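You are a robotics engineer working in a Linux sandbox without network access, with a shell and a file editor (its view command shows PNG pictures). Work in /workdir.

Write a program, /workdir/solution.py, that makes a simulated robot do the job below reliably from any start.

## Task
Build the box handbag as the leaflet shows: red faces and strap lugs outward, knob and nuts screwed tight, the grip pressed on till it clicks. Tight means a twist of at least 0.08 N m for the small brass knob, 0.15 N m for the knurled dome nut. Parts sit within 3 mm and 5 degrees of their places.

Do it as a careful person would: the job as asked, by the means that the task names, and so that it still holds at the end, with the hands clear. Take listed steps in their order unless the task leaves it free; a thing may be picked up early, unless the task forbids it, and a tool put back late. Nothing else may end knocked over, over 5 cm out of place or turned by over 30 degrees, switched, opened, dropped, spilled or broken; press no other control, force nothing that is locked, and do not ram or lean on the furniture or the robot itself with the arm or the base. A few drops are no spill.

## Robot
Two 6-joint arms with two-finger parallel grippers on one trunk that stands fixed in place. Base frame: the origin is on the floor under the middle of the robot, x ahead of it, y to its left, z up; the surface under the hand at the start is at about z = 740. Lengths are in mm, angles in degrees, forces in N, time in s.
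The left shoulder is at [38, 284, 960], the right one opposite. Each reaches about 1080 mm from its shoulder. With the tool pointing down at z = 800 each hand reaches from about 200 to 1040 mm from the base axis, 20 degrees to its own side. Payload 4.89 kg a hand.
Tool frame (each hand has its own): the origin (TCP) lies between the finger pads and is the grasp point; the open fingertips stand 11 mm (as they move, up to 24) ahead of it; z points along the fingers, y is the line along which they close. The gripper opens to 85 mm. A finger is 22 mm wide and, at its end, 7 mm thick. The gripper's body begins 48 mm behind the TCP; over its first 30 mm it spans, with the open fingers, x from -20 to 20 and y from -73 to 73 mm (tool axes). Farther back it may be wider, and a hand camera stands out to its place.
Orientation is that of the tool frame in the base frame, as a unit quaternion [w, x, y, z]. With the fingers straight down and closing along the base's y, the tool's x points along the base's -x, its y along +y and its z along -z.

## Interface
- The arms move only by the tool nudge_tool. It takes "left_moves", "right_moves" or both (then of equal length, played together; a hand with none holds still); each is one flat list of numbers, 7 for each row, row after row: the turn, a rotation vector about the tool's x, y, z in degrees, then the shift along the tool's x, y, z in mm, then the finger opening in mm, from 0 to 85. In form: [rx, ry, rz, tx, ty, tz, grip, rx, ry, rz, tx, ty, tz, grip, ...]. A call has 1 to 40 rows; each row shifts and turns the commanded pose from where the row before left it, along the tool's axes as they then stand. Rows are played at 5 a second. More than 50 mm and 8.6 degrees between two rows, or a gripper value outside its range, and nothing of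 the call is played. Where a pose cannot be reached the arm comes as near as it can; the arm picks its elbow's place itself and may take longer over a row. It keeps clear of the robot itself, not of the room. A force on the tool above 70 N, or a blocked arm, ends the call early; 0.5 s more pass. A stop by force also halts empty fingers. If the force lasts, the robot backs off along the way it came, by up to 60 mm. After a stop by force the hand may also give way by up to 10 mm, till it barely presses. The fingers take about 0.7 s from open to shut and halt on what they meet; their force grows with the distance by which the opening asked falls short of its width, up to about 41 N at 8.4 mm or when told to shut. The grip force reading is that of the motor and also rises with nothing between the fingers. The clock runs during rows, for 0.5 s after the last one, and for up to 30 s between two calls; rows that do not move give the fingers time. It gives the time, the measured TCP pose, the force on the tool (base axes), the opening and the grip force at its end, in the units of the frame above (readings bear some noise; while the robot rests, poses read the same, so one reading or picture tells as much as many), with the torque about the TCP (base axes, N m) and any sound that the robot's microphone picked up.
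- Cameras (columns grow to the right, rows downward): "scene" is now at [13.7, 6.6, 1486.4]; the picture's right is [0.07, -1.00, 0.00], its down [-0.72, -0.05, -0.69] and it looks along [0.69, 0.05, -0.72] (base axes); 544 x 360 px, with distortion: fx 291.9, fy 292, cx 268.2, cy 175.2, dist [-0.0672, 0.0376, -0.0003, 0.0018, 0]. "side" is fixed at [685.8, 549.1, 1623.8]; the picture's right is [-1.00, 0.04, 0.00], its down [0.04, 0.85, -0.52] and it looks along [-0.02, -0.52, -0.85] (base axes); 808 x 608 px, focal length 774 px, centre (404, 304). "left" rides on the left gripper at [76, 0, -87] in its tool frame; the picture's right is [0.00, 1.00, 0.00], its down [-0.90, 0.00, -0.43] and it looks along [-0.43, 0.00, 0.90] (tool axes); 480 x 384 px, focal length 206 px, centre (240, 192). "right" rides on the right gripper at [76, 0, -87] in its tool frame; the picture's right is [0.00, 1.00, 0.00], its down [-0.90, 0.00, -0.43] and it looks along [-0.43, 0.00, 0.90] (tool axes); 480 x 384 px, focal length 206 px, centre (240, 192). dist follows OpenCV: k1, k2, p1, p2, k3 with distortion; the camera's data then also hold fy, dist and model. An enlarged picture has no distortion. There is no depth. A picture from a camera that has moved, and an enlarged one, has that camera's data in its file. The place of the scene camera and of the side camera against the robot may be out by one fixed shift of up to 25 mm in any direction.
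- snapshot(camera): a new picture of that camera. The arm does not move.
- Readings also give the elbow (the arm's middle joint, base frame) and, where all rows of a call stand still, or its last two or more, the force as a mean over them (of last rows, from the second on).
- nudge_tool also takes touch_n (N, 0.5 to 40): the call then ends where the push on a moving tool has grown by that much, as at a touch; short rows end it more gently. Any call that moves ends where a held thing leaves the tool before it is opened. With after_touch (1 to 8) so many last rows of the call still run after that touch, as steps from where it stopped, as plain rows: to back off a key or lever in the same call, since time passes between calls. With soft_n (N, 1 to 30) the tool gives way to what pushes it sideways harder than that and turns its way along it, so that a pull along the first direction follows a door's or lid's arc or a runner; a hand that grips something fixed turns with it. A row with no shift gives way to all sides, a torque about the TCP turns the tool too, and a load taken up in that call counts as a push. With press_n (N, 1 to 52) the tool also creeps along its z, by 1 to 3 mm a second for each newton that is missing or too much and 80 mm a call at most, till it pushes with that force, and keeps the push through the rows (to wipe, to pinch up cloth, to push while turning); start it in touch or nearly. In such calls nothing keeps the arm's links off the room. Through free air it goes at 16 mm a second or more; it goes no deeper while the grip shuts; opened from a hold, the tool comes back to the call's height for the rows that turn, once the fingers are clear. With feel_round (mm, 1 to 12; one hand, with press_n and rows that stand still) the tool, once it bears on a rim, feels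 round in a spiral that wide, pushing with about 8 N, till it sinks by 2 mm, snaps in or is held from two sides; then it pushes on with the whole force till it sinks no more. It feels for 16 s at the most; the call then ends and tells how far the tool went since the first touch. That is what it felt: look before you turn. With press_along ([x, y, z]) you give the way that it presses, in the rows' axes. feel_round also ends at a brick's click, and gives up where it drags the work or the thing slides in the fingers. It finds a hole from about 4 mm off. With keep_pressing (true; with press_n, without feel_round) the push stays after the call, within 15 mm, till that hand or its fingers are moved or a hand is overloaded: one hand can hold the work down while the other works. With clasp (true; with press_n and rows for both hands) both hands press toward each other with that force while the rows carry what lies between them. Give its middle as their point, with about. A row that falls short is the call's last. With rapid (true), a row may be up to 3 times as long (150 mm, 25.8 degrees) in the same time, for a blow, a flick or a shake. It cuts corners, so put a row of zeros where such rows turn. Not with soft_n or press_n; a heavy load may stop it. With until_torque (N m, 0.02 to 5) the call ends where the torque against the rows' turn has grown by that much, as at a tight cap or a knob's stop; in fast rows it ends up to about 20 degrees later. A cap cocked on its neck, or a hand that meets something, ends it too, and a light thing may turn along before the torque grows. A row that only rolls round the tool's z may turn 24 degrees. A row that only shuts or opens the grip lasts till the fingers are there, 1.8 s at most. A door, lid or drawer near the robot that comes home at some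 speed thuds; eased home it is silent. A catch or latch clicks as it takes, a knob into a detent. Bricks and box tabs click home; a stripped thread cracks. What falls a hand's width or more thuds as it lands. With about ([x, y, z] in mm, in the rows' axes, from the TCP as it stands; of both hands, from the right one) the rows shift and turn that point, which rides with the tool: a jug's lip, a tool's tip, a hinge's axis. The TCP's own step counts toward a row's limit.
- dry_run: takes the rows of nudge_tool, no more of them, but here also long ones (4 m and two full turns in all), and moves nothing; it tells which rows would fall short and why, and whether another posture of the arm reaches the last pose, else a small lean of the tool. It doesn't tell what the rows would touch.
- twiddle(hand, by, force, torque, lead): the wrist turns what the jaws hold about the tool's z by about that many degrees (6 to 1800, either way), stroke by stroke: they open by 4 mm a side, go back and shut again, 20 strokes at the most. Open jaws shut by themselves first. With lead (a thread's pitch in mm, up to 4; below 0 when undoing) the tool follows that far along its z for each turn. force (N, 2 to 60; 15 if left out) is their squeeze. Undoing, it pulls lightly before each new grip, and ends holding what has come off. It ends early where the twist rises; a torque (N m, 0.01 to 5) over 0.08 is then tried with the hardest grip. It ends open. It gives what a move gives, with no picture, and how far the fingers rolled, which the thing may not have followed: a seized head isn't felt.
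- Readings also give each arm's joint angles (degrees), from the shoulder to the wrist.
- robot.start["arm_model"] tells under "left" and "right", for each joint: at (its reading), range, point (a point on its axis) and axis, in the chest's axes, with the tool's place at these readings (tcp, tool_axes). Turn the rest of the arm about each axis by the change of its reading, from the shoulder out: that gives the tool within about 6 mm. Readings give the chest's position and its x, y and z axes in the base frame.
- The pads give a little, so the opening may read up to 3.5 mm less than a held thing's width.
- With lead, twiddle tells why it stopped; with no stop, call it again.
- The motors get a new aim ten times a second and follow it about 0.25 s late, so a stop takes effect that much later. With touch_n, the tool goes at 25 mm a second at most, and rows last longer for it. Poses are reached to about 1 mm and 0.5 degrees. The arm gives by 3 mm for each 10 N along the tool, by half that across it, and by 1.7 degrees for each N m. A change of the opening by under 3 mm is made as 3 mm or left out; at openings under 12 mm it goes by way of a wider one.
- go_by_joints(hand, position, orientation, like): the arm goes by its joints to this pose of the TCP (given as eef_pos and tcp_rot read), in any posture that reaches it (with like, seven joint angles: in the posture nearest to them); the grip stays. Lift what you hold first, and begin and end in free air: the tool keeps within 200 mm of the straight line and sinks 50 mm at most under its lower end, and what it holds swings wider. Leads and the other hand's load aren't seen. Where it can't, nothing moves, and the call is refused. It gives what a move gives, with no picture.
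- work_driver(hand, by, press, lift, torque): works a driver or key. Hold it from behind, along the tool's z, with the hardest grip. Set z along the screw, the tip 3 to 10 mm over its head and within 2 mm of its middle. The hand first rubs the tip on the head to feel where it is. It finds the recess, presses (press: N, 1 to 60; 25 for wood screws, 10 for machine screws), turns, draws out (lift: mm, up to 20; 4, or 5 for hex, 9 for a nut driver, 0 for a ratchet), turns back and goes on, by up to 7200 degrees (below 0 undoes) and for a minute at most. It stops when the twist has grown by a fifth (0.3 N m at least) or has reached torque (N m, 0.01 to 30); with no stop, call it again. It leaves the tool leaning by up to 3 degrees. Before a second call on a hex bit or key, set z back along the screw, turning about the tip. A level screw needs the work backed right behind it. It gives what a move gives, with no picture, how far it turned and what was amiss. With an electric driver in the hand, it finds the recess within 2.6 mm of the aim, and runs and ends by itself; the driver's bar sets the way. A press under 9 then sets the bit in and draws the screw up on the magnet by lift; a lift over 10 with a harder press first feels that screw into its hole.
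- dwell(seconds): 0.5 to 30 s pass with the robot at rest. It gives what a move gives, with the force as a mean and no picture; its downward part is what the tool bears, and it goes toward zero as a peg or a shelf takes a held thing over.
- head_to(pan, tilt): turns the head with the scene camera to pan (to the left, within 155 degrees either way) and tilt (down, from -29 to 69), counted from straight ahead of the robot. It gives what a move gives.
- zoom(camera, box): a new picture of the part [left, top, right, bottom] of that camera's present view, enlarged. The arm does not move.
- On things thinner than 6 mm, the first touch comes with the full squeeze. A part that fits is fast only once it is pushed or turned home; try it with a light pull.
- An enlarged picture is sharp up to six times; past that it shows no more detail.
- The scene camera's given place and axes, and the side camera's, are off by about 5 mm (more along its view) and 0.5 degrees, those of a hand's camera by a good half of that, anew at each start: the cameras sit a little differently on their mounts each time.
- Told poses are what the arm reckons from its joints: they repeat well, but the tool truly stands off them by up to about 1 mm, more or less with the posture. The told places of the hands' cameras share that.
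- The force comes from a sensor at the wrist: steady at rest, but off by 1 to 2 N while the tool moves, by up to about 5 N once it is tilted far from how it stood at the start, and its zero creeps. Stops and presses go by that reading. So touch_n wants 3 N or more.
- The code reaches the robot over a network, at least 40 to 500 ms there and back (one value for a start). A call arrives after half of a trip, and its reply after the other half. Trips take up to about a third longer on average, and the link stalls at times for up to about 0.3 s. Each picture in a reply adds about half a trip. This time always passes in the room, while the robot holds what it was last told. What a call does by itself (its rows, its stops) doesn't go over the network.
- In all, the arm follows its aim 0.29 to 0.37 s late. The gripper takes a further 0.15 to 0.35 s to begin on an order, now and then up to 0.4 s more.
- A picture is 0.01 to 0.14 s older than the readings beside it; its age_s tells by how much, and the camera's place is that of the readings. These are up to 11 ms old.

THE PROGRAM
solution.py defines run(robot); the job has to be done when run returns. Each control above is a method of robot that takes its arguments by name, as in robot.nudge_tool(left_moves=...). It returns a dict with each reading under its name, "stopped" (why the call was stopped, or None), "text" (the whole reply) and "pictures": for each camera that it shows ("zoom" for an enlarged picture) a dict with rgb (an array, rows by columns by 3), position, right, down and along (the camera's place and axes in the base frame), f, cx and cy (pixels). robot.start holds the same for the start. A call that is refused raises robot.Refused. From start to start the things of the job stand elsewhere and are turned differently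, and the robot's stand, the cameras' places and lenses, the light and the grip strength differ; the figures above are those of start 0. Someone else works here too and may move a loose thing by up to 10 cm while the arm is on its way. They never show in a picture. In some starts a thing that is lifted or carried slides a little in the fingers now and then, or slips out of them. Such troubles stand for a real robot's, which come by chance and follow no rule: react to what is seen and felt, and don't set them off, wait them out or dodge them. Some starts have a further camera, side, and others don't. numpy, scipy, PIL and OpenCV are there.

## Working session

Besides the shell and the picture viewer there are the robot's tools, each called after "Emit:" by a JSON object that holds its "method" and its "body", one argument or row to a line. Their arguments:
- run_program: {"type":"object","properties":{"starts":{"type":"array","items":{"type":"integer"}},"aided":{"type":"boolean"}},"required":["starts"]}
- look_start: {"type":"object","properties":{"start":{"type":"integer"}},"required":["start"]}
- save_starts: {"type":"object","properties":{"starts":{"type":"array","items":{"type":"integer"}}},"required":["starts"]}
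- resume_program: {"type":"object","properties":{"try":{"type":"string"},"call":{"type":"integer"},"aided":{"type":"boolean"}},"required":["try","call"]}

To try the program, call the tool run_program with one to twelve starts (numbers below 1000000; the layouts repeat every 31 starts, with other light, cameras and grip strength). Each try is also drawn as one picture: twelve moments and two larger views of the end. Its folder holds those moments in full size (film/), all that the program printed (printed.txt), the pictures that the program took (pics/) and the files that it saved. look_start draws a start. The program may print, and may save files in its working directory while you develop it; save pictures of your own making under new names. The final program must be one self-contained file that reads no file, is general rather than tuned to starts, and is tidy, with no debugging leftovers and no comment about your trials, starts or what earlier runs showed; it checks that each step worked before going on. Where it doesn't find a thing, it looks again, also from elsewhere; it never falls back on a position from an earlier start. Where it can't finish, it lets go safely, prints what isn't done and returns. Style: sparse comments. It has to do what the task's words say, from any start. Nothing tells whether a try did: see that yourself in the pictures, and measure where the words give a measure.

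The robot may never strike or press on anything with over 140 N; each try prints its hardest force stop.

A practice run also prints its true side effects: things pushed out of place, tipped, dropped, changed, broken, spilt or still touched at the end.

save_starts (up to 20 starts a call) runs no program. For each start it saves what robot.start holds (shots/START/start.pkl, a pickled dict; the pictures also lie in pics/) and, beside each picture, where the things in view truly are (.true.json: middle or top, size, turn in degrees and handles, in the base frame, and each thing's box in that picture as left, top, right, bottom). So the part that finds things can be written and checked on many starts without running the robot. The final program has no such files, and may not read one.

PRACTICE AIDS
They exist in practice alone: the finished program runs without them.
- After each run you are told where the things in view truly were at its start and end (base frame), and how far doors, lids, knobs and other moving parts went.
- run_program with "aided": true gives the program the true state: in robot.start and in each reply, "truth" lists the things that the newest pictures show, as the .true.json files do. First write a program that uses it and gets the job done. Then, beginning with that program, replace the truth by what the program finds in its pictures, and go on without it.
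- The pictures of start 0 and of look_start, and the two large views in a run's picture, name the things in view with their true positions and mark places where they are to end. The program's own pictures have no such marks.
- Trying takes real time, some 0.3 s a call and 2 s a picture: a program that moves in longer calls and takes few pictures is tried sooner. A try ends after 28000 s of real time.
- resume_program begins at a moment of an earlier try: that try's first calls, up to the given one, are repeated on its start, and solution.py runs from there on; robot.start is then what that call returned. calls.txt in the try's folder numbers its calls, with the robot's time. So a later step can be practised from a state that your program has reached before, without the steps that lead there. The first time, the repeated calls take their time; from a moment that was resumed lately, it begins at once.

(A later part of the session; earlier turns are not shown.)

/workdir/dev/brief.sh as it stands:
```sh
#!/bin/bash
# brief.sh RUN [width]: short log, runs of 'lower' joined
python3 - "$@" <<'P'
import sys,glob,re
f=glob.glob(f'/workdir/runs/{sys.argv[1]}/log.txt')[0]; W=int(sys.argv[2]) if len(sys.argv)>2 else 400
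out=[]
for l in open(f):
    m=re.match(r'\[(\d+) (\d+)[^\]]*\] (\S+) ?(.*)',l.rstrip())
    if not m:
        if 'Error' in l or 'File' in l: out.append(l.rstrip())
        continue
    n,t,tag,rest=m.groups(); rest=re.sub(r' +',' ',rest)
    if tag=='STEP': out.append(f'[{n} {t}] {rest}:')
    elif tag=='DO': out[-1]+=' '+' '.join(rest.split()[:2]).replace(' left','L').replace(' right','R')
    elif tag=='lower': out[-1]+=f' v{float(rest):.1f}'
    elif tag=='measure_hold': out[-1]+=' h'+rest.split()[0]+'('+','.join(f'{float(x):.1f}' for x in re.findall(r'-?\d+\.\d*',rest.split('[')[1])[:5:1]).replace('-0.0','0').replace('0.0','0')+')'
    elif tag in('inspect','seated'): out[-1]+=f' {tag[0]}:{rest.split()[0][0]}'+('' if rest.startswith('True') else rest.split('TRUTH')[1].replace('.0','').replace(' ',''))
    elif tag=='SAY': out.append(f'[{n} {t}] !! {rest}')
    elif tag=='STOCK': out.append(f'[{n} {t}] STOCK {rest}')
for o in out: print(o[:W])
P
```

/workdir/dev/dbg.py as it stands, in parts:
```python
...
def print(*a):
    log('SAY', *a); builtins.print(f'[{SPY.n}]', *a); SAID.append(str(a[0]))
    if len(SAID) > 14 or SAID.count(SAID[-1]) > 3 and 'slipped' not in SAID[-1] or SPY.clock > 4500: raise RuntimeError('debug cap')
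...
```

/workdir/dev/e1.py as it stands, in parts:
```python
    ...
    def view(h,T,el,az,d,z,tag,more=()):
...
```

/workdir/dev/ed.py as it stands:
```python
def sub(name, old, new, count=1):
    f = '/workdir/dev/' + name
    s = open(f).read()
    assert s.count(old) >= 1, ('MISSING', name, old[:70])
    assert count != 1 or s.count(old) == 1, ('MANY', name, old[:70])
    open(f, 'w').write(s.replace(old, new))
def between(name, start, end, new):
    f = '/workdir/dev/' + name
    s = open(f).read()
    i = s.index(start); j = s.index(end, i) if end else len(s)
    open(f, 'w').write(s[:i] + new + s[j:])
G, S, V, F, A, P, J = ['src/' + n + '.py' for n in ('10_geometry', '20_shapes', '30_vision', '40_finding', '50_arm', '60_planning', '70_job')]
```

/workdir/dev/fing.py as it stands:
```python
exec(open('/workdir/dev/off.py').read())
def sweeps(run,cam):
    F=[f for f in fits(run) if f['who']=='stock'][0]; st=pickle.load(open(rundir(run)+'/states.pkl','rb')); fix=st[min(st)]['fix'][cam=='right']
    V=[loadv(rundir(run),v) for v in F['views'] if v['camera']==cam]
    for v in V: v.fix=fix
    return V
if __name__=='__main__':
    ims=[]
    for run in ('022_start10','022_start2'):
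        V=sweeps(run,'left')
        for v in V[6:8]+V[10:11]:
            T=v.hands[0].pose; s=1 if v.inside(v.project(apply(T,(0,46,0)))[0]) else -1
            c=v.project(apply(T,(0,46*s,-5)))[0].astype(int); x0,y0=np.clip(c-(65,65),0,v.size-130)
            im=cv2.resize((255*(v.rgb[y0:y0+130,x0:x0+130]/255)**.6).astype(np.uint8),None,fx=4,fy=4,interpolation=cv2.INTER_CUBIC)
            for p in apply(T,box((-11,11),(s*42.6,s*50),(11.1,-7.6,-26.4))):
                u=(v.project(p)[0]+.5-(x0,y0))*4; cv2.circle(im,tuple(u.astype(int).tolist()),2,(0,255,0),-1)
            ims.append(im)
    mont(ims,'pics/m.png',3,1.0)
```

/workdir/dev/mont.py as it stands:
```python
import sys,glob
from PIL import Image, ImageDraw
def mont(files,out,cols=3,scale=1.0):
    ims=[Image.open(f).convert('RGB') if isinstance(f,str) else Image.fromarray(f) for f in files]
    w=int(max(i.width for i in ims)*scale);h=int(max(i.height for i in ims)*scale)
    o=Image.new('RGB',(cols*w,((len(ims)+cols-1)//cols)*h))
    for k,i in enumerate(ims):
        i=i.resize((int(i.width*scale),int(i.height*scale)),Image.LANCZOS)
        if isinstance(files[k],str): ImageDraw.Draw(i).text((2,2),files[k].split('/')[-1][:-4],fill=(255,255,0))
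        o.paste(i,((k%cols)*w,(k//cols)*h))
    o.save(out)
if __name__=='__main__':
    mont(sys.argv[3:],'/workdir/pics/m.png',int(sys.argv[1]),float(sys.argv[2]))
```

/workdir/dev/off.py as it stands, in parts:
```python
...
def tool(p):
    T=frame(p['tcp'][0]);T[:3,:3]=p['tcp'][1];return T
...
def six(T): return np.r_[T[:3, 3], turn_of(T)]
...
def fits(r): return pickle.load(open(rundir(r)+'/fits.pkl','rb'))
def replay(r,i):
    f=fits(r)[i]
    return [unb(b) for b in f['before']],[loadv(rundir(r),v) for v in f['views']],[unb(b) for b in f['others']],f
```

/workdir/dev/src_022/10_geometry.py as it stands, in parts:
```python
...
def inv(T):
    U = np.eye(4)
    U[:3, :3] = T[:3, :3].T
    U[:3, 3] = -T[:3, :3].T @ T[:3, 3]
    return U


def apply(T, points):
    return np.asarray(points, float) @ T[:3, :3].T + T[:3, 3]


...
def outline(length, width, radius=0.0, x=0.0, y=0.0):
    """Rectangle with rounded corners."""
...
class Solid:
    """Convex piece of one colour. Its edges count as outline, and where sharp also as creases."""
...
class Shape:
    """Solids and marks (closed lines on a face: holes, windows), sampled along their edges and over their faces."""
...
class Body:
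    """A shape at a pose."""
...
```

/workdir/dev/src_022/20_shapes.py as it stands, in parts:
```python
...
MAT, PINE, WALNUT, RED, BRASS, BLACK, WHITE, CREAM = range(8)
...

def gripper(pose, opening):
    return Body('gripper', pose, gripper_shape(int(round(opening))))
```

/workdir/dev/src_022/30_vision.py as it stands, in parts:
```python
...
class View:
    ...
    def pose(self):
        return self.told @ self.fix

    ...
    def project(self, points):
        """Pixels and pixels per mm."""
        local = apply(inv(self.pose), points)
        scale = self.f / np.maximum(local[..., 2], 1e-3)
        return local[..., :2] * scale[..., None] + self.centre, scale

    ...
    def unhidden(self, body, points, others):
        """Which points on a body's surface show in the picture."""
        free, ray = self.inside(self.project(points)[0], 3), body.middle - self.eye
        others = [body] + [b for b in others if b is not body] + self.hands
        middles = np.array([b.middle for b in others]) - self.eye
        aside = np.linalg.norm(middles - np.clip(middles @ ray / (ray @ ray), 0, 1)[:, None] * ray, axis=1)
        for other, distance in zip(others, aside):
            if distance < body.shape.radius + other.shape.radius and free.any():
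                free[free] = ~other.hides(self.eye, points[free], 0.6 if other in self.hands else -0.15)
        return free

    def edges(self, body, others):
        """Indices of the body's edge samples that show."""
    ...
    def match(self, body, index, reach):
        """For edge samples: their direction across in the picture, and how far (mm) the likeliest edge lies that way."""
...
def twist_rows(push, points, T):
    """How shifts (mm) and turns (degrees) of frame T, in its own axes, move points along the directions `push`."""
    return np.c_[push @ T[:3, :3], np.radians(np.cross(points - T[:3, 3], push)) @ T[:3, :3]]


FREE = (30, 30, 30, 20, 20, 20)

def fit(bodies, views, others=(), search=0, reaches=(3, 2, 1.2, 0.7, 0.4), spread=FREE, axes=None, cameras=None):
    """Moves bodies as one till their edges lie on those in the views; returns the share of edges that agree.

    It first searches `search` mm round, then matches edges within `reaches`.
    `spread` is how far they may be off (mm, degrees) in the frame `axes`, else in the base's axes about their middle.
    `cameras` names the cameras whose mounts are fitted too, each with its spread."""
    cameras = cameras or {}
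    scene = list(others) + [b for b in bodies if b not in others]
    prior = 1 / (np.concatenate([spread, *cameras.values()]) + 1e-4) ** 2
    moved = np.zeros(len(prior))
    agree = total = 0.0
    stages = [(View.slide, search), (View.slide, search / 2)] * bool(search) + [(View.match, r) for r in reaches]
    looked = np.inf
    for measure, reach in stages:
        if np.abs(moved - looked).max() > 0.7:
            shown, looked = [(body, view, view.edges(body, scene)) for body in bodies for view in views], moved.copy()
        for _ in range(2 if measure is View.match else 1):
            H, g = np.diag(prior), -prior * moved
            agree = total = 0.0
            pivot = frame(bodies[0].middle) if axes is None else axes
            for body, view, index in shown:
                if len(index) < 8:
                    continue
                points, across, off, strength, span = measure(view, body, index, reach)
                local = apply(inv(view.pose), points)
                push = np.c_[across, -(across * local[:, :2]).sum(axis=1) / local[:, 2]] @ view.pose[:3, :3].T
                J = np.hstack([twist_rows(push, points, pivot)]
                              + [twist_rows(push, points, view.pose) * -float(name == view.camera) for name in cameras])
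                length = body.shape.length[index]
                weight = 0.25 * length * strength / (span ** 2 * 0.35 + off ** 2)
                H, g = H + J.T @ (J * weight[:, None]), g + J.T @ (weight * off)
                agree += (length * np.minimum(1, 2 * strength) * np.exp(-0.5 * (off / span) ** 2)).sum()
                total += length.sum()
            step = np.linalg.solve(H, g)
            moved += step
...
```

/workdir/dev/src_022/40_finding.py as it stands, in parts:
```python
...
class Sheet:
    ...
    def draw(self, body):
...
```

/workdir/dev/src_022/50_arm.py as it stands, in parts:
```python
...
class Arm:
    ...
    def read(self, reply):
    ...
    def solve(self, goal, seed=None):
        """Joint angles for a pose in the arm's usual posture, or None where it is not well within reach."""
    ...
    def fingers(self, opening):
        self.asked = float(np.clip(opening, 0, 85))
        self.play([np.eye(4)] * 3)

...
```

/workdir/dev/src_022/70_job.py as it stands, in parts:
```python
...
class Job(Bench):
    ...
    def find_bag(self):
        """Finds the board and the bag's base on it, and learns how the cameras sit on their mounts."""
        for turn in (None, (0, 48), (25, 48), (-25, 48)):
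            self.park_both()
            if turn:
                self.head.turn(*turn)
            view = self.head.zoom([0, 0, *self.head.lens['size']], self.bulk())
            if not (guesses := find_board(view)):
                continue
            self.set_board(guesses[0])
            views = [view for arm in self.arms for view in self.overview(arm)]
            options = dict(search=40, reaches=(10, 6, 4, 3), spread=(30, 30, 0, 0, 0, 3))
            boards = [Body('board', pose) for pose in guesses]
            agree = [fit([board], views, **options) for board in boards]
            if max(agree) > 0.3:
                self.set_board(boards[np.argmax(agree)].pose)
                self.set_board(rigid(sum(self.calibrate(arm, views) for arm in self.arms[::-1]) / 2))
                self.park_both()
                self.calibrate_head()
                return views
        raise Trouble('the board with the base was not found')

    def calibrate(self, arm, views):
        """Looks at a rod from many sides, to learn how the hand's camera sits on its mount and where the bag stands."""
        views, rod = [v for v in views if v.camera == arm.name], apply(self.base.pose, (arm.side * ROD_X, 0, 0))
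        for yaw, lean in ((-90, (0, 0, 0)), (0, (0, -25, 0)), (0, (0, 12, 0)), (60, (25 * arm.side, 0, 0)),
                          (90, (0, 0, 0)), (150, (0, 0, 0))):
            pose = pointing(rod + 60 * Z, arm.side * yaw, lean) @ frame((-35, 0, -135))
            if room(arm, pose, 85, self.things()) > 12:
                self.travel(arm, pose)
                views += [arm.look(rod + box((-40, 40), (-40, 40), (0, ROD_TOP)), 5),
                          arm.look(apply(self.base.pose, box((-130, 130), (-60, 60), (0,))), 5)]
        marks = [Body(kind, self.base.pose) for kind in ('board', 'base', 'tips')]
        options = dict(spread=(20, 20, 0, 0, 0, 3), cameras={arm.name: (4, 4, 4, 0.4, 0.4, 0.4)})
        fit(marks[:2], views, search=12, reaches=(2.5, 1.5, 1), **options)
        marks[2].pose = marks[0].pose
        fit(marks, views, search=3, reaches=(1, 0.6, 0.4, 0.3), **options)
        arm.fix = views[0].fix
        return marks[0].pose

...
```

View /workdir/pics/m.png

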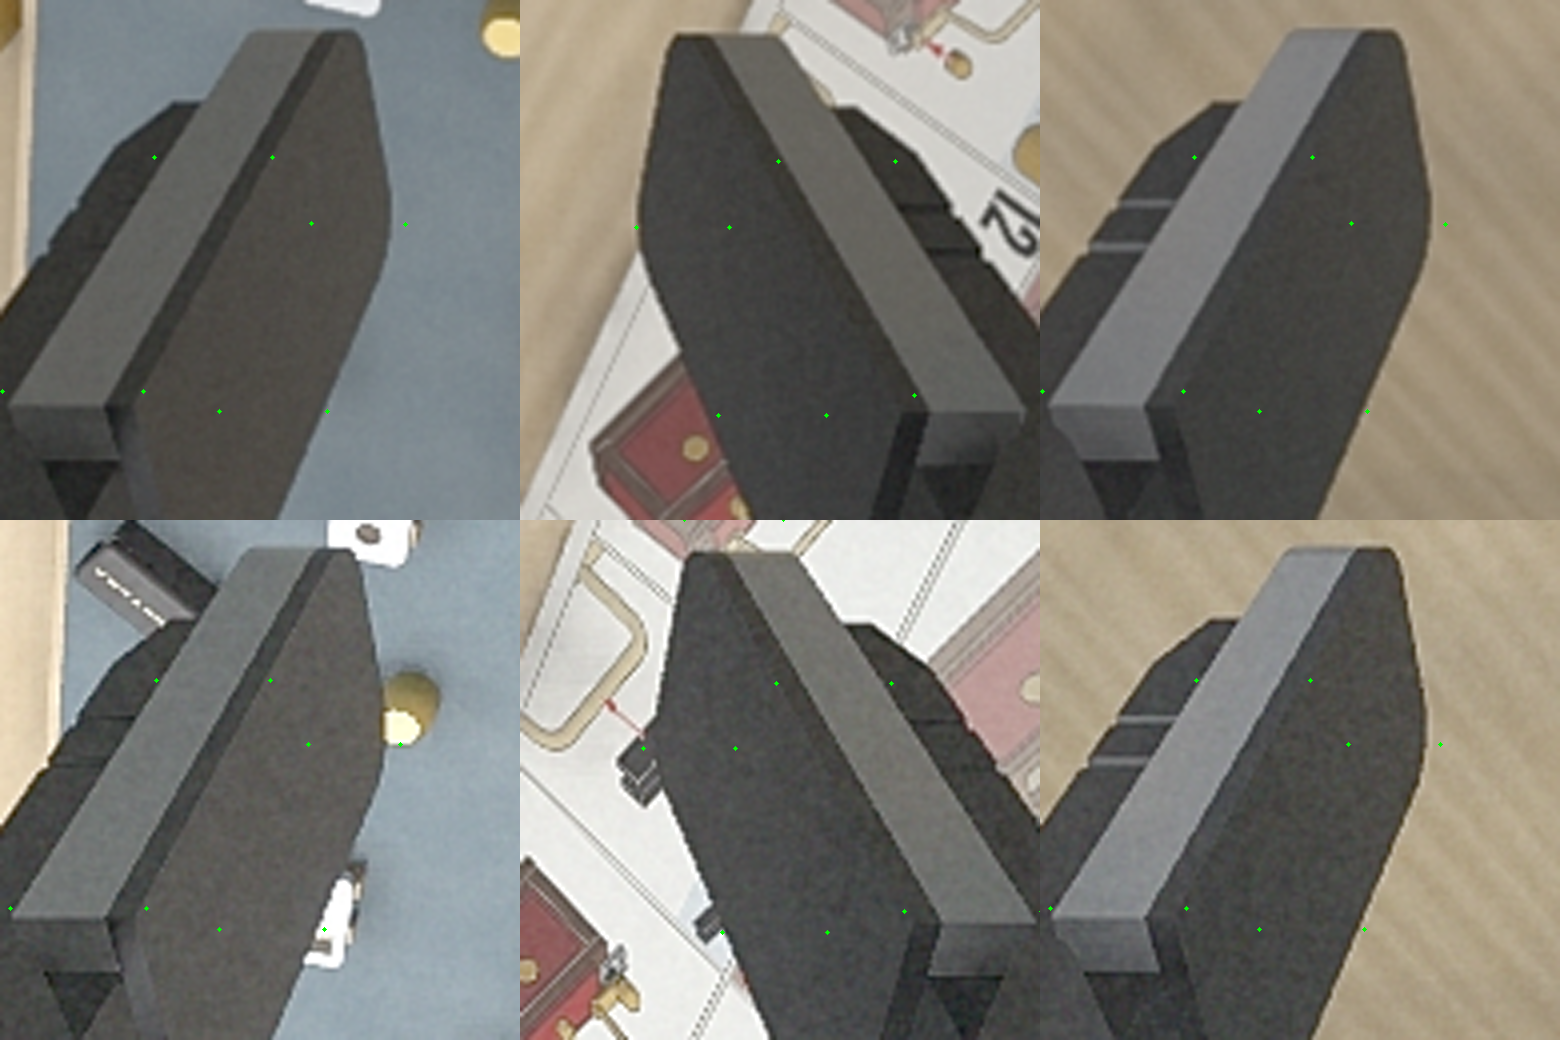

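```bash
cd /workdir; export OMP_NUM_THREADS=1 OPENBLAS_NUM_THREADS=1; cat > dev/fing2.py <<'E'
exec(open('/workdir/dev/fing.py').read().split("if __name__")[0])
def pads(p):
    hx,z0,z1,y0,y1,r=p
    side=np.vstack([[(hx,z0),(-hx,z0)]]+[[(s*(hx-r+r*np.cos(t)),z1-r+r*np.sin(t)) for t in np.linspace(0,np.pi/2,5)] for s in(-1,1)])
    return Shape([Solid(np.vstack([np.c_[side[:,0],np.full(len(side),s*y),side[:,1]] for y in(y0,y1)]),BLACK,creases=False) for s in(-1,1)],step=1)
def data():
    D=[]
    for run in sorted(glob.glob('/workdir/runs/022*'))+['/workdir/runs/021_start0','/workdir/runs/021_start3']:
        for cam in('left','right'):
            V=[v for k,v in enumerate(sweeps(run,cam)) if k%4>=2]
            for v in V: v.tool=v.hands[0].pose; v.hands=[]
            D.append((run[14:],cam,V))
    return D
if __name__=='__main__':
    D=data(); p=np.array([11,-26.4,11.1,43.6,50,3.0])
    for it,reach in enumerate((2,1.5,1,.7,.5,.4,.3,.3)):
        S=pads(p); H=np.diag([1,1,1,1,1,1.])*1e-1; g=np.zeros(6); tot=0;ag=0
        for _,_,V in D:
            for v in V:
                b=Body('pads',v.tool,S); i=v.edges(b,[])
                if len(i)<8: continue
                pts,across,off,st,span=v.match(b,i,reach); local=apply(inv(v.pose),pts)
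                push=np.c_[across,-(across*local[:,:2]).sum(1)/local[:,2]]@v.pose[:3,:3].T@v.tool[:3,:3]
                e=S.edge[i]; sx=np.sign(e[:,0]); sy=np.sign(e[:,1]); top=e[:,2]>p[2]-p[5]-1e-3; side=np.abs(e[:,0])>p[0]-p[5]-1e-3
                t=np.arctan2(np.maximum(e[:,2]-p[2]+p[5],0),np.maximum(np.abs(e[:,0])-p[0]+p[5],0))
                J=np.c_[push[:,0]*sx*side,push[:,2]*(e[:,2]<p[1]+1e-3),push[:,2]*top,push[:,1]*sy*(np.abs(np.abs(e[:,1])-p[3])<1e-3),push[:,1]*sy*(np.abs(np.abs(e[:,1])-p[4])<1e-3),(top&side)*(push[:,0]*sx*(np.cos(t)-1)+push[:,2]*(np.sin(t)-1))]
                w=st/(span**2*.35+off**2); H+=J.T@(J*w[:,None]); g+=J.T@(w*off); tot+=len(i); ag+=(np.minimum(1,2*st)*np.exp(-.5*(off/span)**2)).sum()
        p=p+np.linalg.solve(H,g); print(reach,p,ag/tot)
    S=pads(p); ims=[]
    for name,cam,V in D[:12:2]:
        v=V[0]; T=v.tool; c=v.project(apply(T,(0,-46,-5)))[0].astype(int); x0,y0=np.clip(c-(65,65),0,v.size-130)
        v.rgb=(255*(v.rgb/255)**.6).astype(np.uint8)
        ims.append(draw(v,[Body('pads',T,S)],4)[4*y0:4*y0+520,4*x0:4*x0+520])
    mont(ims,'pics/m.png',3,1.0)
E
python3 dev/fing2.py
```

```text
2 [ 11.34 -26.48  10.99  43.06  49.35   5.58] 0.8798027082136122
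1.5 [ 11.39 -26.54  11.04  42.98  49.15   6.15] 0.9006725940544846
1 [ 11.4  -26.57  11.07  42.97  49.1    6.31] 0.859755304279373
0.7 [ 11.4  -26.58  11.06  42.97  49.08   6.33] 0.8030633165024995
0.5 [ 11.39 -26.59  11.05  42.97  49.08   6.32] 0.733193754721972
0.4 [ 11.39 -26.59  11.03  42.96  49.08   6.3 ] 0.6792187923642883
0.3 [ 11.38 -26.6   11.02  42.96  49.08   6.28] 0.6049377934781281
0.3 [ 11.37 -26.6   11.    42.96  49.09   6.26] 0.6048827722370488
```

View /workdir/pics/m.png

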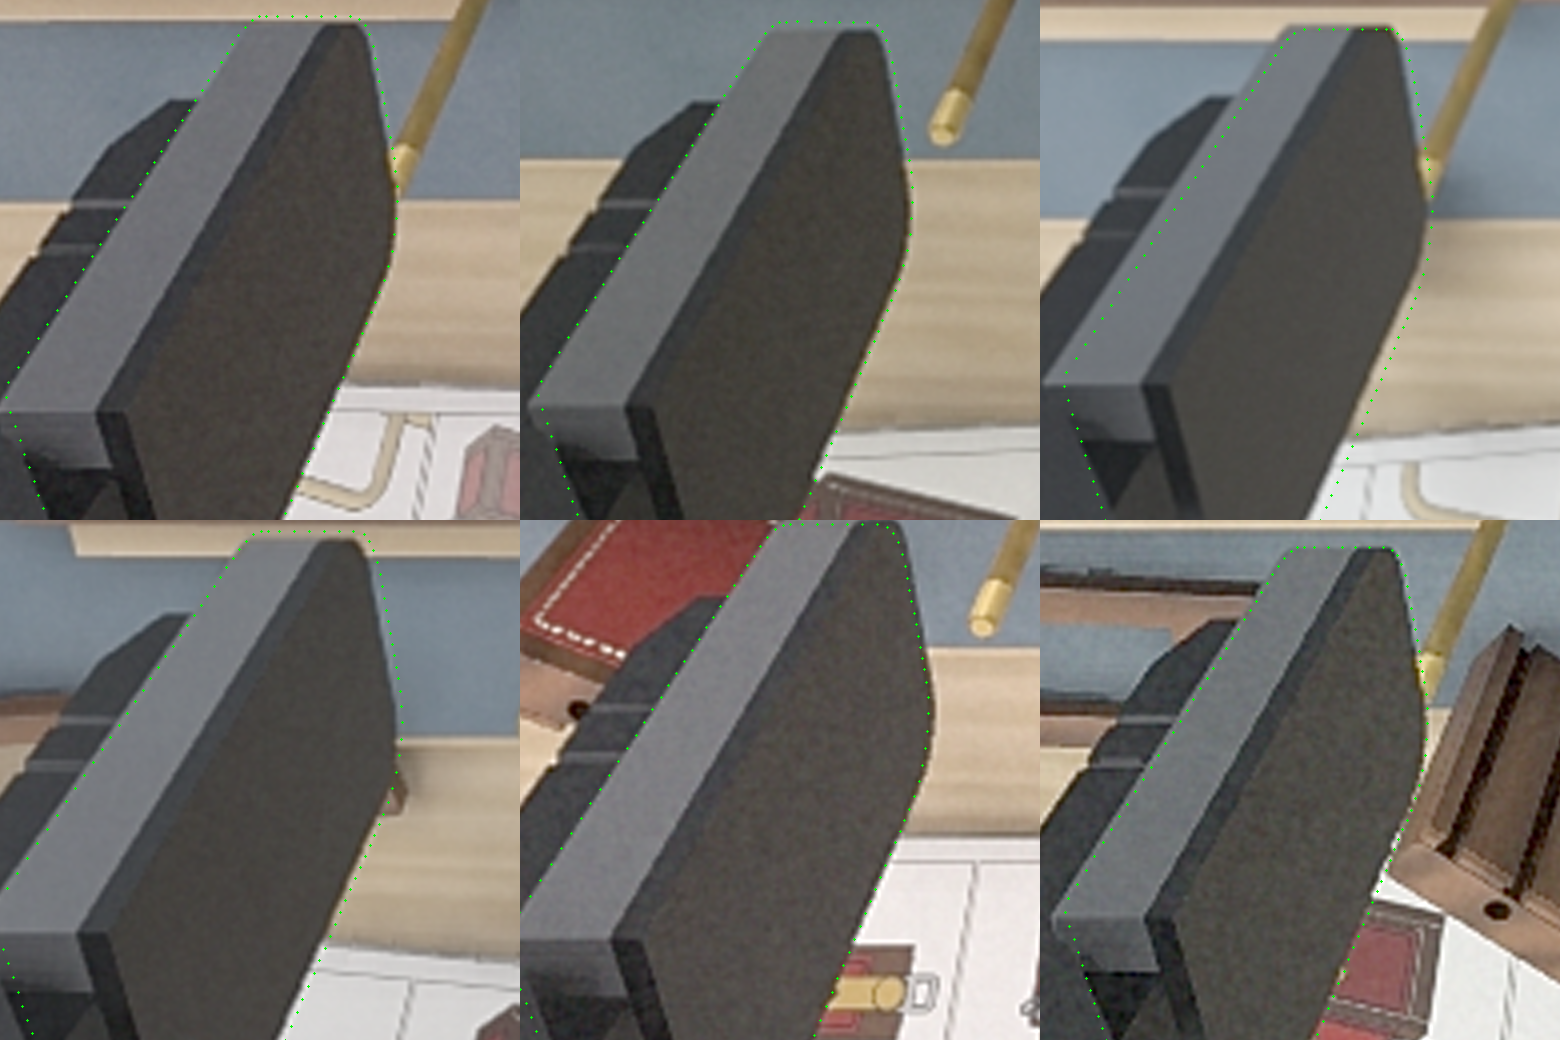

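```bash
cd /workdir; export OMP_NUM_THREADS=1 OPENBLAS_NUM_THREADS=1; cat > dev/x.py <<'E'
exec(open('/workdir/dev/ed.py').read())
sub(S,'''def gripper(pose, opening):''','''def pads_shape():
    """The ends of the wide open fingers, as the hand's camera sees them."""
    side = outline(22.7, 50, 6.3, 0, -14)
    side[:, 1] = np.maximum(side[:, 1], -26.6)
    return Shape([Solid(np.vstack([np.insert(side, 1, s * y, axis=1) for y in (42.96, 49.09)]), BLACK, creases=False)
                  for s in (-1, 1)], step=1, weight=10)


def gripper(pose, opening):''')
sub(V,'''        others = [body] + [b for b in others if b is not body] + self.hands
''','''        others = [body] + [b for b in others if b is not body] + self.hands * (body.kind != 'pads')
''')
sub(V,'''spread=FREE, axes=None, cameras=None):''','''spread=FREE, axes=None, cameras=None, pads=False):''')
sub(V,'''    `cameras` names the cameras whose mounts are fitted too, each with its spread."""''','''    `cameras` names the cameras whose mounts are fitted too, each with its spread; with `pads`, also to the open fingers."""''')
sub(V,'''            shown, looked = [(body, view, view.edges(body, scene)) for body in bodies for view in views], moved.copy()
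''','''            pairs = [(body, view) for view in views for body in bodies + [Body('pads', view.hands[0].pose) for _ in range(pads)]]
            shown, looked = [(body, view, view.edges(body, scene)) for body, view in pairs], moved.copy()
''')
sub(V,'''J = np.hstack([twist_rows(push, points, pivot)]''','''J = np.hstack([twist_rows(push, points, pivot) * (body in bodies)]''')
sub(J,'''        fit(marks, views, search=3, reaches=(1, 0.6, 0.4, 0.3), **options)''','''        fit(marks, views, search=3, reaches=(1, 0.6, 0.4, 0.3), pads=True, **options)''')
E
python3 dev/x.py; cat > dev/t_cal2.py <<'E'
exec(open('/workdir/dev/off.py').read())
import time
def one(run):
    Fs=fits(run); out=[]; new={}
    cal=[i for i,f in enumerate(Fs) if f['who']=='calibrate']
    for i in cal[1::2]:
        B,V,O,f=replay(run,i); t=time.time()
        a=fit(B,V,search=3,reaches=(1,.6,.4,.3),pads=True,**{k:v for k,v in f['k'].items() if k in('spread','cameras')})
        cam=V[0].camera; new[cam]=V[0].fix
        pad=[fit([Body('pads',v.hands[0].pose)],[v],reaches=(.3,),spread=(0,)*6) for v in V[2:4]]
        out.append(f"{run[14:]} {cam} {f['agree']:.2f}>{a:.2f} pads {np.round(pad,2)} old {six(f['fixes'][0])} d {six(V[0].fix)-six(f['fixes'][0])} board {B[0].pose[:3,3]} d {six(B[0].pose)[[0,1,5]]-six(f['after'][0][1])[[0,1,5]]}")
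    pickle.dump(new,open(run+'/newfix.pkl','wb'))
    return '\n'.join(out)
if __name__=='__main__':
    from multiprocessing import Pool
    for r in Pool(2).imap(one,sorted(glob.glob('/workdir/runs/022*'))): print(r,flush=True)
E
python3 dev/t_cal2.py
```

```text
022_start1 right 0.81>0.82 pads [0.87 0.84] old [0.5  2.01 1.45 0.21 0.02 0.46] d [ 0.24  0.06 -0.11 -0.   -0.03 -0.02] board [620.07 -50.41 749.  ] d [0.03 0.03 0.01]
022_start1 left 0.75>0.75 pads [0.81 0.84] old [-1.58  0.12 -1.04  0.06  0.29  0.14] d [ 0.37 -0.67 -0.23 -0.09 -0.07 -0.01] board [620.41 -50.98 749.  ] d [-0.21 -0.17 -0.02]
022_start10 right 0.82>0.83 pads [0.93 0.92] old [-0.58 -1.1   4.09  0.28 -0.16  0.37] d [-0.12 -0.08  0.06 -0.01  0.02  0.01] board [620.17   0.16 749.  ] d [-0.02 -0.   -0.  ]
022_start10 left 0.75>0.72 pads [0.83 0.79] old [-0.84 -1.92 -4.21 -0.26  0.03 -0.1 ] d [ 0.74 -0.95 -0.59 -0.16 -0.12 -0.05] board [620.63  -1.3  749.  ] d [-0.04 -0.32 -0.  ]
022_start13 right 0.79>0.80 pads [0.79 0.82] old [-0.6   0.94 -3.71 -0.17  0.16 -0.13] d [ 0.18  0.06 -0.11  0.   -0.02 -0.03] board [770.02  49.69 749.  ] d [-0.02  0.02  0.02]
022_start13 left 0.73>0.73 pads [0.76 0.81] old [-1.2   2.27 -4.16  0.08  0.07 -0.1 ] d [ 0.51  0.76  0.24  0.14 -0.06 -0.07] board [769.5   49.25 749.  ] d [0.06 0.14 0.05]
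022_start16 right 0.75>0.77 pads [0.85 0.78] old [-2.13 -1.52  3.48 -0.27  0.14 -0.12] d [-0.03 -0.24 -0.08 -0.04  0.01  0.01] board [770.4   -0.06 749.  ] d [0.01 0.05 0.  ]
022_start16 left 0.74>0.73 pads [0.83 0.83] old [-1.59  1.66  1.76 -0.1   0.03 -0.11] d [ 0.65 -0.61 -0.04 -0.09 -0.09 -0.09] board [770.74  -0.2  749.  ] d [ 0.05 -0.03  0.05]
022_start18 right 0.74>0.77 pads [0.84 0.85] old [-1.14  1.12  3.68  0.17 -0.25 -0.37] d [-0.36 -0.1   0.12 -0.    0.05  0.05] board [670.83  -0.12 749.  ] d [ 0.01 -0.04 -0.03]
022_start18 left 0.72>0.74 pads [0.82 0.87] old [-2.13 -0.71  3.65  0.14  0.02  0.15] d [-0.16  0.14 -0.27  0.01  0.03 -0.02] board [670.51   0.75 749.  ] d [ 0.08 -0.    0.02]
022_start2 right 0.78>0.77 pads [0.76 0.78] old [-0.48  0.95 -7.5   0.18 -0.07  0.  ] d [-0.07  0.27 -0.66  0.01 -0.01  0.01] board [619.96   0.31 749.  ] d [ 0.03 -0.03 -0.  ]
022_start2 left 0.71>0.74 pads [0.84 0.84] old [-0.28 -1.5  -6.37  0.08 -0.13  0.04] d [ 0.15  0.15  0.22  0.04 -0.02 -0.03] board [619.47  -0.02 749.  ] d [0.03 0.08 0.02]
022_start4 right 0.80>0.82 pads [0.82 0.86] old [-2.18 -0.52 -0.27  0.17  0.29  0.13] d [ 0.02  0.04  0.1   0.01 -0.   -0.01] board [670.1  -49.89 749.  ] d [-0.01 -0.    0.  ]
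022_start4 left 0.74>0.72 pads [0.85 0.78] old [ 2.14  0.35 -0.98 -0.21  0.13 -0.31] d [ 1.4   0.08  0.15  0.05 -0.18 -0.13] board [669.97 -50.43 749.  ] d [0.01 0.29 0.08]
022_start5 right 0.80>0.79 pads [0.82 0.8 ] old [-0.84  1.71 -1.6  -0.36  0.19 -0.22] d [ 0.49  0.1  -0.31 -0.01 -0.06 -0.06] board [769.86  -0.17 749.  ] d [-0.01  0.05  0.04]
022_start5 left 0.61>0.65 pads [0.92 0.88] old [-3.69 -3.3   3.51  0.1   0.35  0.17] d [ 1.57  1.45  0.6   0.3  -0.22 -0.17] board [769.25   0.32 749.  ] d [0.05 0.44 0.07]
022_start6 right 0.80>0.81 pads [0.9  0.76] old [ 2.97  2.98  0.89  0.09 -0.07  0.24] d [ 0.12  0.56 -0.04  0.09 -0.03  0.01] board [ 620.08 -100.33  749.  ] d [ 0.08 -0.02 -0.02]
022_start6 left 0.73>0.74 pads [0.83 0.83] old [-0.29  0.4  -2.96 -0.04 -0.03 -0.18] d [-0.38  0.49  0.26  0.07  0.05  0.04] board [619.64 -99.58 749.  ] d [ 0.04 -0.09 -0.01]
022_start8 right 0.79>0.81 pads [0.83 0.81] old [-1.83 -0.85 -2.65 -0.06 -0.03  0.36] d [-0.02 -0.09  0.12 -0.01  0.01 -0.  ] board [719.63  50.06 749.  ] d [-0.02  0.    0.  ]
022_start8 left 0.67>0.68 pads [0.78 0.81] old [-4.35 -0.43  3.29  0.04  0.05  0.55] d [ 0.    1.01  0.51  0.2  -0.   -0.06] board [719.3   50.39 749.  ] d [ 0.09 -0.03  0.06]
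```

```bash
cd /workdir; export OMP_NUM_THREADS=1 OPENBLAS_NUM_THREADS=1; cat > dev/x.py <<'E'
exec(open('/workdir/dev/off.py').read())
def one(run):
    Fs=fits(run); new=pickle.load(open(run+'/newfix.pkl','rb')); out={}
    for i,f in enumerate(Fs):
        if f['who']!='measure_hold' or len(f['views'])!=1: continue
        r=[]
        for use in (0,1):
            B,V,O,_=replay(run,i); cam=V[0].camera
            if use: V[0].fix=new[cam]
            ax=f['k']['axes']; before=B[0].pose.copy()
            fit(B,V,O,reaches=(1.5,1,.6,.4,.3),spread=f['k']['spread'],axes=ax)
            r.append(six(inv(ax)@B[0].pose@inv(before)@ax)[:2])
        out.setdefault(cam,[]).append((B[0].kind,np.array(r)))
    s=''
    for cam,L in out.items():
        A=np.array([r for _,r in L])
        s+=f"{run[14:]} {cam} n{len(L)} y old {np.median(A[:,0,1]):.2f}±{A[:,0,1].std():.2f} new {np.median(A[:,1,1]):.2f}±{A[:,1,1].std():.2f} | x old {np.median(A[:,0,0]):.2f}±{A[:,0,0].std():.2f} new {np.median(A[:,1,0]):.2f}±{A[:,1,0].std():.2f}  "+' '.join(f'{k}{r[1,0]:.1f},{r[1,1]:.1f}' for k,r in L)+'\n'
    return s
if __name__=='__main__':
    from multiprocessing import Pool
    for r in Pool(2).imap(one,sorted(glob.glob('/workdir/runs/022*'))): print(r,end='',flush=True)
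E
python3 dev/x.py; for s in 1 10; do dev/brief.sh 022_start$s 260; done
```

```text
022_start1 left n9 y old -0.28±0.15 new -0.15±0.14 | x old -0.99±0.66 new -0.45±0.69  end0.1,-0.2 end-0.5,-0.2 divider0.7,-0.0 badge-0.5,-0.3 badge-0.5,-0.3 pocket0.1,0.1 lug-1.5,-0.2 collar-0.3,0.0 collar-1.5,0.0
022_start1 right n8 y old -0.20±0.10 new -0.03±0.11 | x old -0.21±0.34 new -0.25±0.38  rim-0.1,0.1 top0.0,-0.0 knob-0.9,-0.0 lug-0.1,-0.1 handle0.0,-0.3 nut-0.9,-0.1 nut-0.7,0.0 grip-0.4,-0.0
022_start10 left n12 y old -0.53±0.29 new -0.06±0.10 | x old -0.94±0.75 new -0.39±0.92  end-1.2,-0.1 end-1.3,0.1 divider0.5,0.0 badge0.7,-0.3 pocket0.2,0.1 knob-0.2,-0.1 lug-1.6,0.0 collar-1.9,-0.1 collar0.5,-0.1 collar-1.9,-0.1 nut-0.3,-0.0 nut-0.5,-0.1
022_start10 right n10 y old 0.10±0.09 new 0.01±0.09 | x old -0.05±0.37 new 0.00±0.36  rim0.1,-0.1 top0.1,-0.0 lug-0.0,-0.1 lug-0.2,0.1 lug-0.2,0.1 collar-0.7,0.0 handle0.0,-0.0 nut0.2,-0.1 nut-0.5,0.1 grip0.7,0.1
022_start13 left n14 y old -0.46±0.15 new -0.08±0.12 | x old -0.08±0.58 new -0.35±0.55  end-0.1,-0.3 end-0.8,-0.2 divider0.8,-0.1 badge0.4,-0.3 pocket0.1,0.2 knob-0.5,0.1 lug-0.8,-0.1 collar-0.6,-0.0 collar-0.9,-0.1 nut-0.1,-0.1 nut-0.2,-0.1 nut0.1,-0.1 nut-1.3,-0.0 grip-0.6,-0.1
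022_start13 right n7 y old -0.23±0.07 new -0.10±0.07 | x old -0.11±0.28 new -0.13±0.30  rim0.1,-0.1 top-0.1,0.0 knob-0.6,-0.1 lug-0.2,-0.1 collar-0.7,-0.0 handle-0.1,-0.2 nut0.1,-0.1
022_start16 left n8 y old -0.55±0.18 new -0.02±0.19 | x old -0.43±0.70 new 0.01±0.67  end-1.2,0.0 end-0.1,0.2 end-1.2,0.1 end-0.5,-0.1 end0.3,-0.2 divider0.9,-0.1 badge0.1,-0.5 pocket0.2,0.1
022_start18 right n8 y old 0.31±0.10 new 0.03±0.09 | x old -0.32±0.14 new -0.26±0.11  end-0.1,0.2 rim-0.2,-0.1 top-0.2,0.0 knob-0.1,-0.0 knob-0.3,0.1 lug-0.4,-0.0 collar-0.4,0.1 handle-0.4,0.1
022_start18 left n6 y old 0.22±0.15 new 0.14±0.15 | x old -0.03±0.51 new -0.10±0.56  end-0.8,0.2 divider1.1,0.1 badge-0.1,-0.1 pocket-0.1,0.3 lug0.0,0.2 collar-0.1,0.0
022_start2 left n11 y old -0.15±0.10 new -0.01±0.08 | x old 0.21±0.47 new 0.05±0.43  end0.5,0.0 end-0.5,-0.2 divider0.5,-0.1 badge0.4,-0.1 pocket-0.2,0.1 rim0.0,-0.1 knob0.4,0.1 lug-0.6,0.1 collar-0.5,-0.1 nut0.6,-0.0 grip-0.2,-0.0
022_start2 right n6 y old 0.06±0.06 new -0.02±0.05 | x old -0.03±0.22 new -0.27±0.29  rim-0.2,-0.0 top-0.3,0.0 lug-0.7,0.1 collar-0.4,-0.0 handle0.3,-0.1 nut-0.2,0.0
022_start4 left n1 y old -1.34±0.00 new -0.27±0.00 | x old -0.13±0.00 new -0.16±0.00  end-0.2,-0.3
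022_start5 right n1 y old -0.20±0.00 new 0.18±0.00 | x old -0.11±0.00 new -0.24±0.00  end-0.2,0.2
022_start5 left n4 y old -1.28±0.10 new -0.14±0.07 | x old 0.11±0.85 new 0.57±1.04  end1.2,-0.1 divider-0.0,-0.1 badge-0.9,-0.1 pocket1.7,0.0
022_start6 left n8 y old 0.39±0.18 new 0.10±0.18 | x old 0.21±0.39 new -0.12±0.35  end-0.2,0.3 end-0.1,0.4 divider0.1,-0.0 badge0.4,-0.1 pocket0.1,0.2 collar-0.6,0.0 nut-0.7,0.2 nut-0.3,-0.1
022_start6 right n12 y old -0.09±0.04 new -0.03±0.05 | x old 0.27±0.30 new -0.17±0.33  rim0.1,-0.1 rim0.1,-0.0 top-0.2,-0.1 knob-0.8,-0.0 lug-0.5,0.0 lug-0.5,-0.0 collar0.0,-0.1 collar-0.2,-0.0 collar-0.5,-0.0 handle0.1,0.1 nut0.4,0.0 grip-0.2,-0.1
022_start8 left n12 y old 0.06±0.10 new 0.09±0.10 | x old 0.45±0.56 new 0.06±0.50  end-0.9,0.0 end-0.5,0.3 divider0.6,0.3 badge0.3,-0.0 pocket0.4,0.1 knob-0.0,0.0 knob-0.1,-0.1 lug-0.8,0.1 lug0.4,0.1 collar-0.8,0.1 nut0.2,0.1 grip0.1,0.1
022_start8 right n8 y old -0.03±0.16 new -0.03±0.14 | x old 0.03±0.32 new 0.02±0.34  rim-0.2,-0.2 rim0.1,0.2 top0.0,0.0 lug-0.4,0.2 collar-0.2,-0.0 handle-0.0,-0.1 nut0.6,-0.1 nut0.6,-0.1
[78 112] STOCK FIT9 518s missing [] badge[597,199,787]t1 divider[646,200,783]t0 pocket[697,199,787]t2 handle[467,-342,779]t0 rim[718,-365,758]t170 top[599,-301,758]t0 end[665,306,790]t0 end[441,270,790]t0 grip[482,-15,757]t0 lug[500,30,759]t0 lug[500,-132,759]
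[78 112] end: takeL i:T h0.78(-0.9,-0.5,-0.2,-0.6,0.1) mountL h0.7(-0.9,-0.4,-0.2,-0.5,0.1) v116.6 v0.1 s:T
[105 202] end: takeL i:T h0.74(-1.4,-0.4,0.3,-0.7,0.1) mountL h0.75(-1.4,-0.4,0.3,-0.2,0.1) v116.7 v116.1 v116.6 v116.8 v116.7 v105.5 v105.6 v105.8 h0.73(-1.5,-0.4,0.3,0.2,0.1) v116.1 v116.6 v116.6 v116.5 v0.2 s:T
[161 318] divider: takeL i:T h0.93(-0.1,-0.3,0.4,0,0) mountL h0.6(0,-1.3,0.4,0,0) v77.0 v2.4 s:T
[190 372] badge: takeL i:T h0.85(-1.5,-0.5,0.3,0,0) mountL h0.65(-1.9,-1.8,0.3,0,0) v77.0 v77.0 v77.0 h0.65(-0.7,-1.6,0.3,0,0) v77.0 v77.0 v77.0 h0.69(-0.7,-1.3,0.3,0,0) v77.0 v77.0 v77.0 h0.73(-0.7,-0.9,0.3,0,0) v77.0 v77.0 v77.0
[260 510] !! the badge did not go in put_downL
[265 525] survey:
[303 567] STOCK FIT85 6s missing [] badge[596,199,787]t0 pocket[698,199,787]t1 handle[467,-342,779]t0 rim[719,-365,758]t10 top[599,-300,758]t0 grip[483,-15,757]t0 lug[501,30,759]t0 lug[501,-132,759]t0 nut[418,-77,759]t0 nut[444,-218,759]t0 knob[498,-65,757]t0 
[303 567] badge: takeL i:T h0.82(-0.5,-0.5,-0.3,0,-0.2) mountL h0.62(0.2,-2.1,-0.3,0,-0.2) v77.0 v77.0 v77.0 h0.74(0.2,-1.9,-0.3,0,-0.2) v77.0 v77.0 v-0.1 s:T
[350 664] pocket: takeL i:T h0.86(-0.7,-0.1,0.1,0,0) mountL h0.91(-1.3,-0.2,0.1,0,0) v0.1 s:T
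[376 712] rim: takeR i:T h0.82(0.5,-0.1,0.5,0.3,0) mountR h0.56(0.9,0.8,3.4,0.8,0.5) v-2.1 s:T
[402 763] top: takeR i:T h0.83(0.1,-0.2,0.5,0,0) mountR h0.65(0.3,-0.2,0.5,0,0) v-1.5 s:T
[427 811] knob: takeR i:T h0.7(-0.7,-0.2,0,0,0.1) mountR h0.69(-0.6,-0.2,0,0,0.1) v3.8 s:T
[476 1031] lug: takeL i:T h0.81(-1.7,-0.3,-0.1,0,0.2) mountL h0.64(-1.7,-0.3,-0.1,0,0.2) v26.4 v-0.4 s:T
[504 1082] lug: takeR i:T h0.8(0.5,-0.2,-0.2,0,0) mountR h0.66(0.5,0.1,-0.2,0,0) v-0.1 s:T
[530 1130] collar: takeL i:T h0.81(-0.9,-0.2,0.7,0,0.2) mountL h0.83(-0.9,-0.3,0.7,0,0.2) v-0.1 s:T
[558 1182] collar: takeL i:T h0.81(-1.8,-0.2,0,0,-0.3) mountL h0.77(-1.8,-0.2,0,0,-0.3) v-0.1 s:T
[583 1230] handle: takeR i:T h0.73(0.8,-0.4,0.1,0,-0.1) mountR h0.56(1.2,-0.9,0.1,0,-0.1) v12.3 v12.4 v12.6 v12.8 v12.8 v12.8 v12.5 v12.5 h0.56(1.2,-0.9,0.1,0,-0.1) v1.6 s:T
[631 1326] nut: takeR i:T h0.78(-0.5,-0.2,0,0,0.1) mountR h0.77(-0.5,-0.2,0,0,0.1) v5.5 s:T
[722 1636] nut: takeR i:T
[731 1658] !! the fingers missed the nut
[731 1658] survey:
[770 1703] STOCK FIT277 0s missing [] grip[482,-15,757]t0 nut[444,-218,759]t0
[770 1703] nut: takeR
[774 1715] !! the nut is not where it was
[774 1715] survey:
[813 1761] STOCK FIT284 6s missing [] grip[483,-15,757]t0 nut[478,-173,759]t0
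[813 1761] nut: takeR i:T h0.76(-1.0,-0.2,0,0,-0.2) mountR h0.76(-1.0,-0.2,0,0,-0.2) v6.2 s:T
[901 2076] grip: takeR i:T h0.87(-0.1,-0.2,0.2,0,-0.2) mountR h0.72(-0.5,-0.2,0.2,0,-0.2) v1.9 s:T
[927 2134] !! The handbag is built.
[81 91] STOCK FIT9 599s missing [] badge[597,249,787]t1 divider[647,250,783]t0 pocket[698,249,787]t2 handle[474,-269,779]t0 rim[683,-329,761]t0 top[602,-250,758]t0 end[459,202,790]t0 end[601,133,790]t0 grip[491,-3,757]t0 lug[500,-81,759]t0 lug[501,81,759]t0 nu
[81 91] end: takeL i:T h0.72(-1.1,-0.7,0.4,-0.6,0) mountL h0.75(-1.1,-0.7,0.4,-0.5,0) v105.2 v105.3 v-0.3 s:T
[110 167] end: takeL i:T h0.84(-2.2,-0.4,-0.3,0.2,0) mountL h0.71(-2.1,-0.3,-0.3,0.1,0) v116.8 v116.7 v116.7 v105.7 v0.2 s:T
[143 226] divider: takeL i:T h0.9(0,-0.5,-0.3,0,-0.2) mountL h0.89(-0.4,-0.6,3.5,-0.4,-0.3) v1.2 s:T
[169 266] badge: takeL i:T h0.83(0,-0.8,-0.4,0,-0.2) mountL h0.74(0,-0.7,-0.4,0,-0.2) v0.1 s:T
[195 307] pocket: takeL i:T h0.81(-0.8,-0.4,-0.4,0,0) mountL h0.89(-1.1,-0.4,-0.4,0,0) v0.4 s:T
[221 347] rim: takeR i:T h0.87(0.5,0.1,0.2,-0.2,0.1) mountR h0.71(0.4,-0.8,0.2,-1.3,0.1) v0.4 s:T
[247 393] top: takeR i:T h0.81(-0.1,0.1,0.2,0,-0.1) mountR h0.77(0,0.1,0.2,0,-0.1) v-1.3 s:T
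[272 434] knob: takeL i:T
[284 461] !! the fingers missed the knob
[284 461] survey:
[322 490] STOCK FIT126 2s missing [] handle[474,-269,779]t0 grip[491,-3,757]t0 lug[501,-81,759]t0 lug[501,80,759]t0 nut[397,19,752]t2 nut[547,274,755]t3 knob[548,68,757]t0 collar[426,-94,754]t0 collar[687,87,754]t0
[322 490] knob: takeL i:T h0.73(0,-0.5,0,0,0.2) mountL h0.63(0.1,-0.6,0,0,0.2) v4.5 s:T
[371 708] lug: takeL i:T h0.83(-1.7,-0.5,0.1,0,0.1) mountL h0.81(-1.7,-0.6,0.1,0,0.1) v26.2 v25.4 v26.2 v-0.3 s:T
[402 754] lug: takeR i:T h0.76(-0.3,0,0.1,0,0) mountR
[413 776] !! the lug slipped out of the fingers
[413 776] survey:
[452 809] STOCK FIT167 8s missing [] handle[474,-269,779]t0 grip[491,-3,757]t0 nut[397,19,751]t2 nut[546,274,758]t0 collar[427,-94,754]t0 collar[687,87,754]t0 lug[621,-144,751]t0
[452 809] lug: takeR i:T h0.82(-0.2,0.2,0.2,0,-0.1) put_downR
[466 848] lug: takeR i:T h0.84(-0.1,0.1,-0.3,0,-0.1) mountR h0.81(-0.1,0.1,-0.3,0,-0.1) v0.4 s:T
[491 888] collar: takeL i:T h0.32(-0.9,0.5,0,0,0) put_downL
[502 918] !! the collar slipped out of the fingers
[502 918] survey:
[540 947] STOCK FIT198 7s missing [] handle[474,-269,779]t0 grip[491,-3,757]t0 nut[397,19,751]t1 nut[546,274,758]t0 collar[426,-94,754]t0 collar[486,234,758]t90
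[540 947] collar: takeL i:T
[549 970] !! the fingers missed the collar
[549 970] survey:
[587 1000] STOCK FIT205 5s missing [] handle[474,-269,779]t0 grip[492,-3,757]t0 nut[397,19,751]t2 nut[546,274,758]t0 collar[427,-94,754]t0 collar[481,250,758]t90
[587 1000] collar: takeL i:T h0.73(-0.4,-0.5,-0.2,0,0) put_downL
[601 1035] collar: takeL i:F[([426,-94,754],168,0),([490,239,754],-10,0)]
[605 1045] collar: takeL i:T h0.82(-2.4,-0.5,0.6,0,0.1) mountL h0.85(-2.4,-0.6,0.6,0,0.1) v20.7 v21.4 v22.4 v21.1 v22.4 v21.0 v22.4 v-0.1 s:T
[644 1107] collar: takeR i:T h0.82(-0.5,0.1,0,0,-0.2) mountR h0.81(-0.5,0.1,0,0,-0.2) v-0.4 s:T
[670 1146] handle: takeR i:T h0.74(-0.4,0.1,-0.1,0,0.1) mountR h0.78(-0.1,0,-0.1,0,0.1) v-0.0 s:T
[693 1183] nut: takeL i:T h0.83(-0.5,-0.5,-0.8,0,0) mountL h0.84(-0.5,-0.5,-0.8,0,0) v6.8 s:T
[785 1475] nut: takeL i:T h0.82(-0.5,-0.6,-0.4,0,-0.2) mountL h0.78(-0.5,-0.6,-0.4,0,-0.2) v8.6 s:F[([621,89,882],-142,0),([675,-87,758],-84,0)]
[933 1972] !! the nut does not sit in its place
[933 1972] survey:
[971 2003] STOCK FIT306 6s missing [] grip[491,-3,757]t0 nut[676,-87,759]t0
[971 2003] nut: takeR i:T h0.8(-0.1,0,-0.4,0,0) put_downR
[986 2055] nut: takeR i:F[([621,89,882],-142,0),([609,-210,758],-37,0)]
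[990 2065] nut: takeR i:T h0.76(-0.6,0.2,0,0,0) mountR h0.7(-0.6,0.1,0,0,0) v5.6 s:T
[1078 2343] grip: takeR i:T h0.83(0.5,0.2,-0.2,0,0.1) mountR h0.8(0.3,0.2,-0.2,0,0.1) v3.8 s:T
[1105 2390] !! The handbag is built.
```

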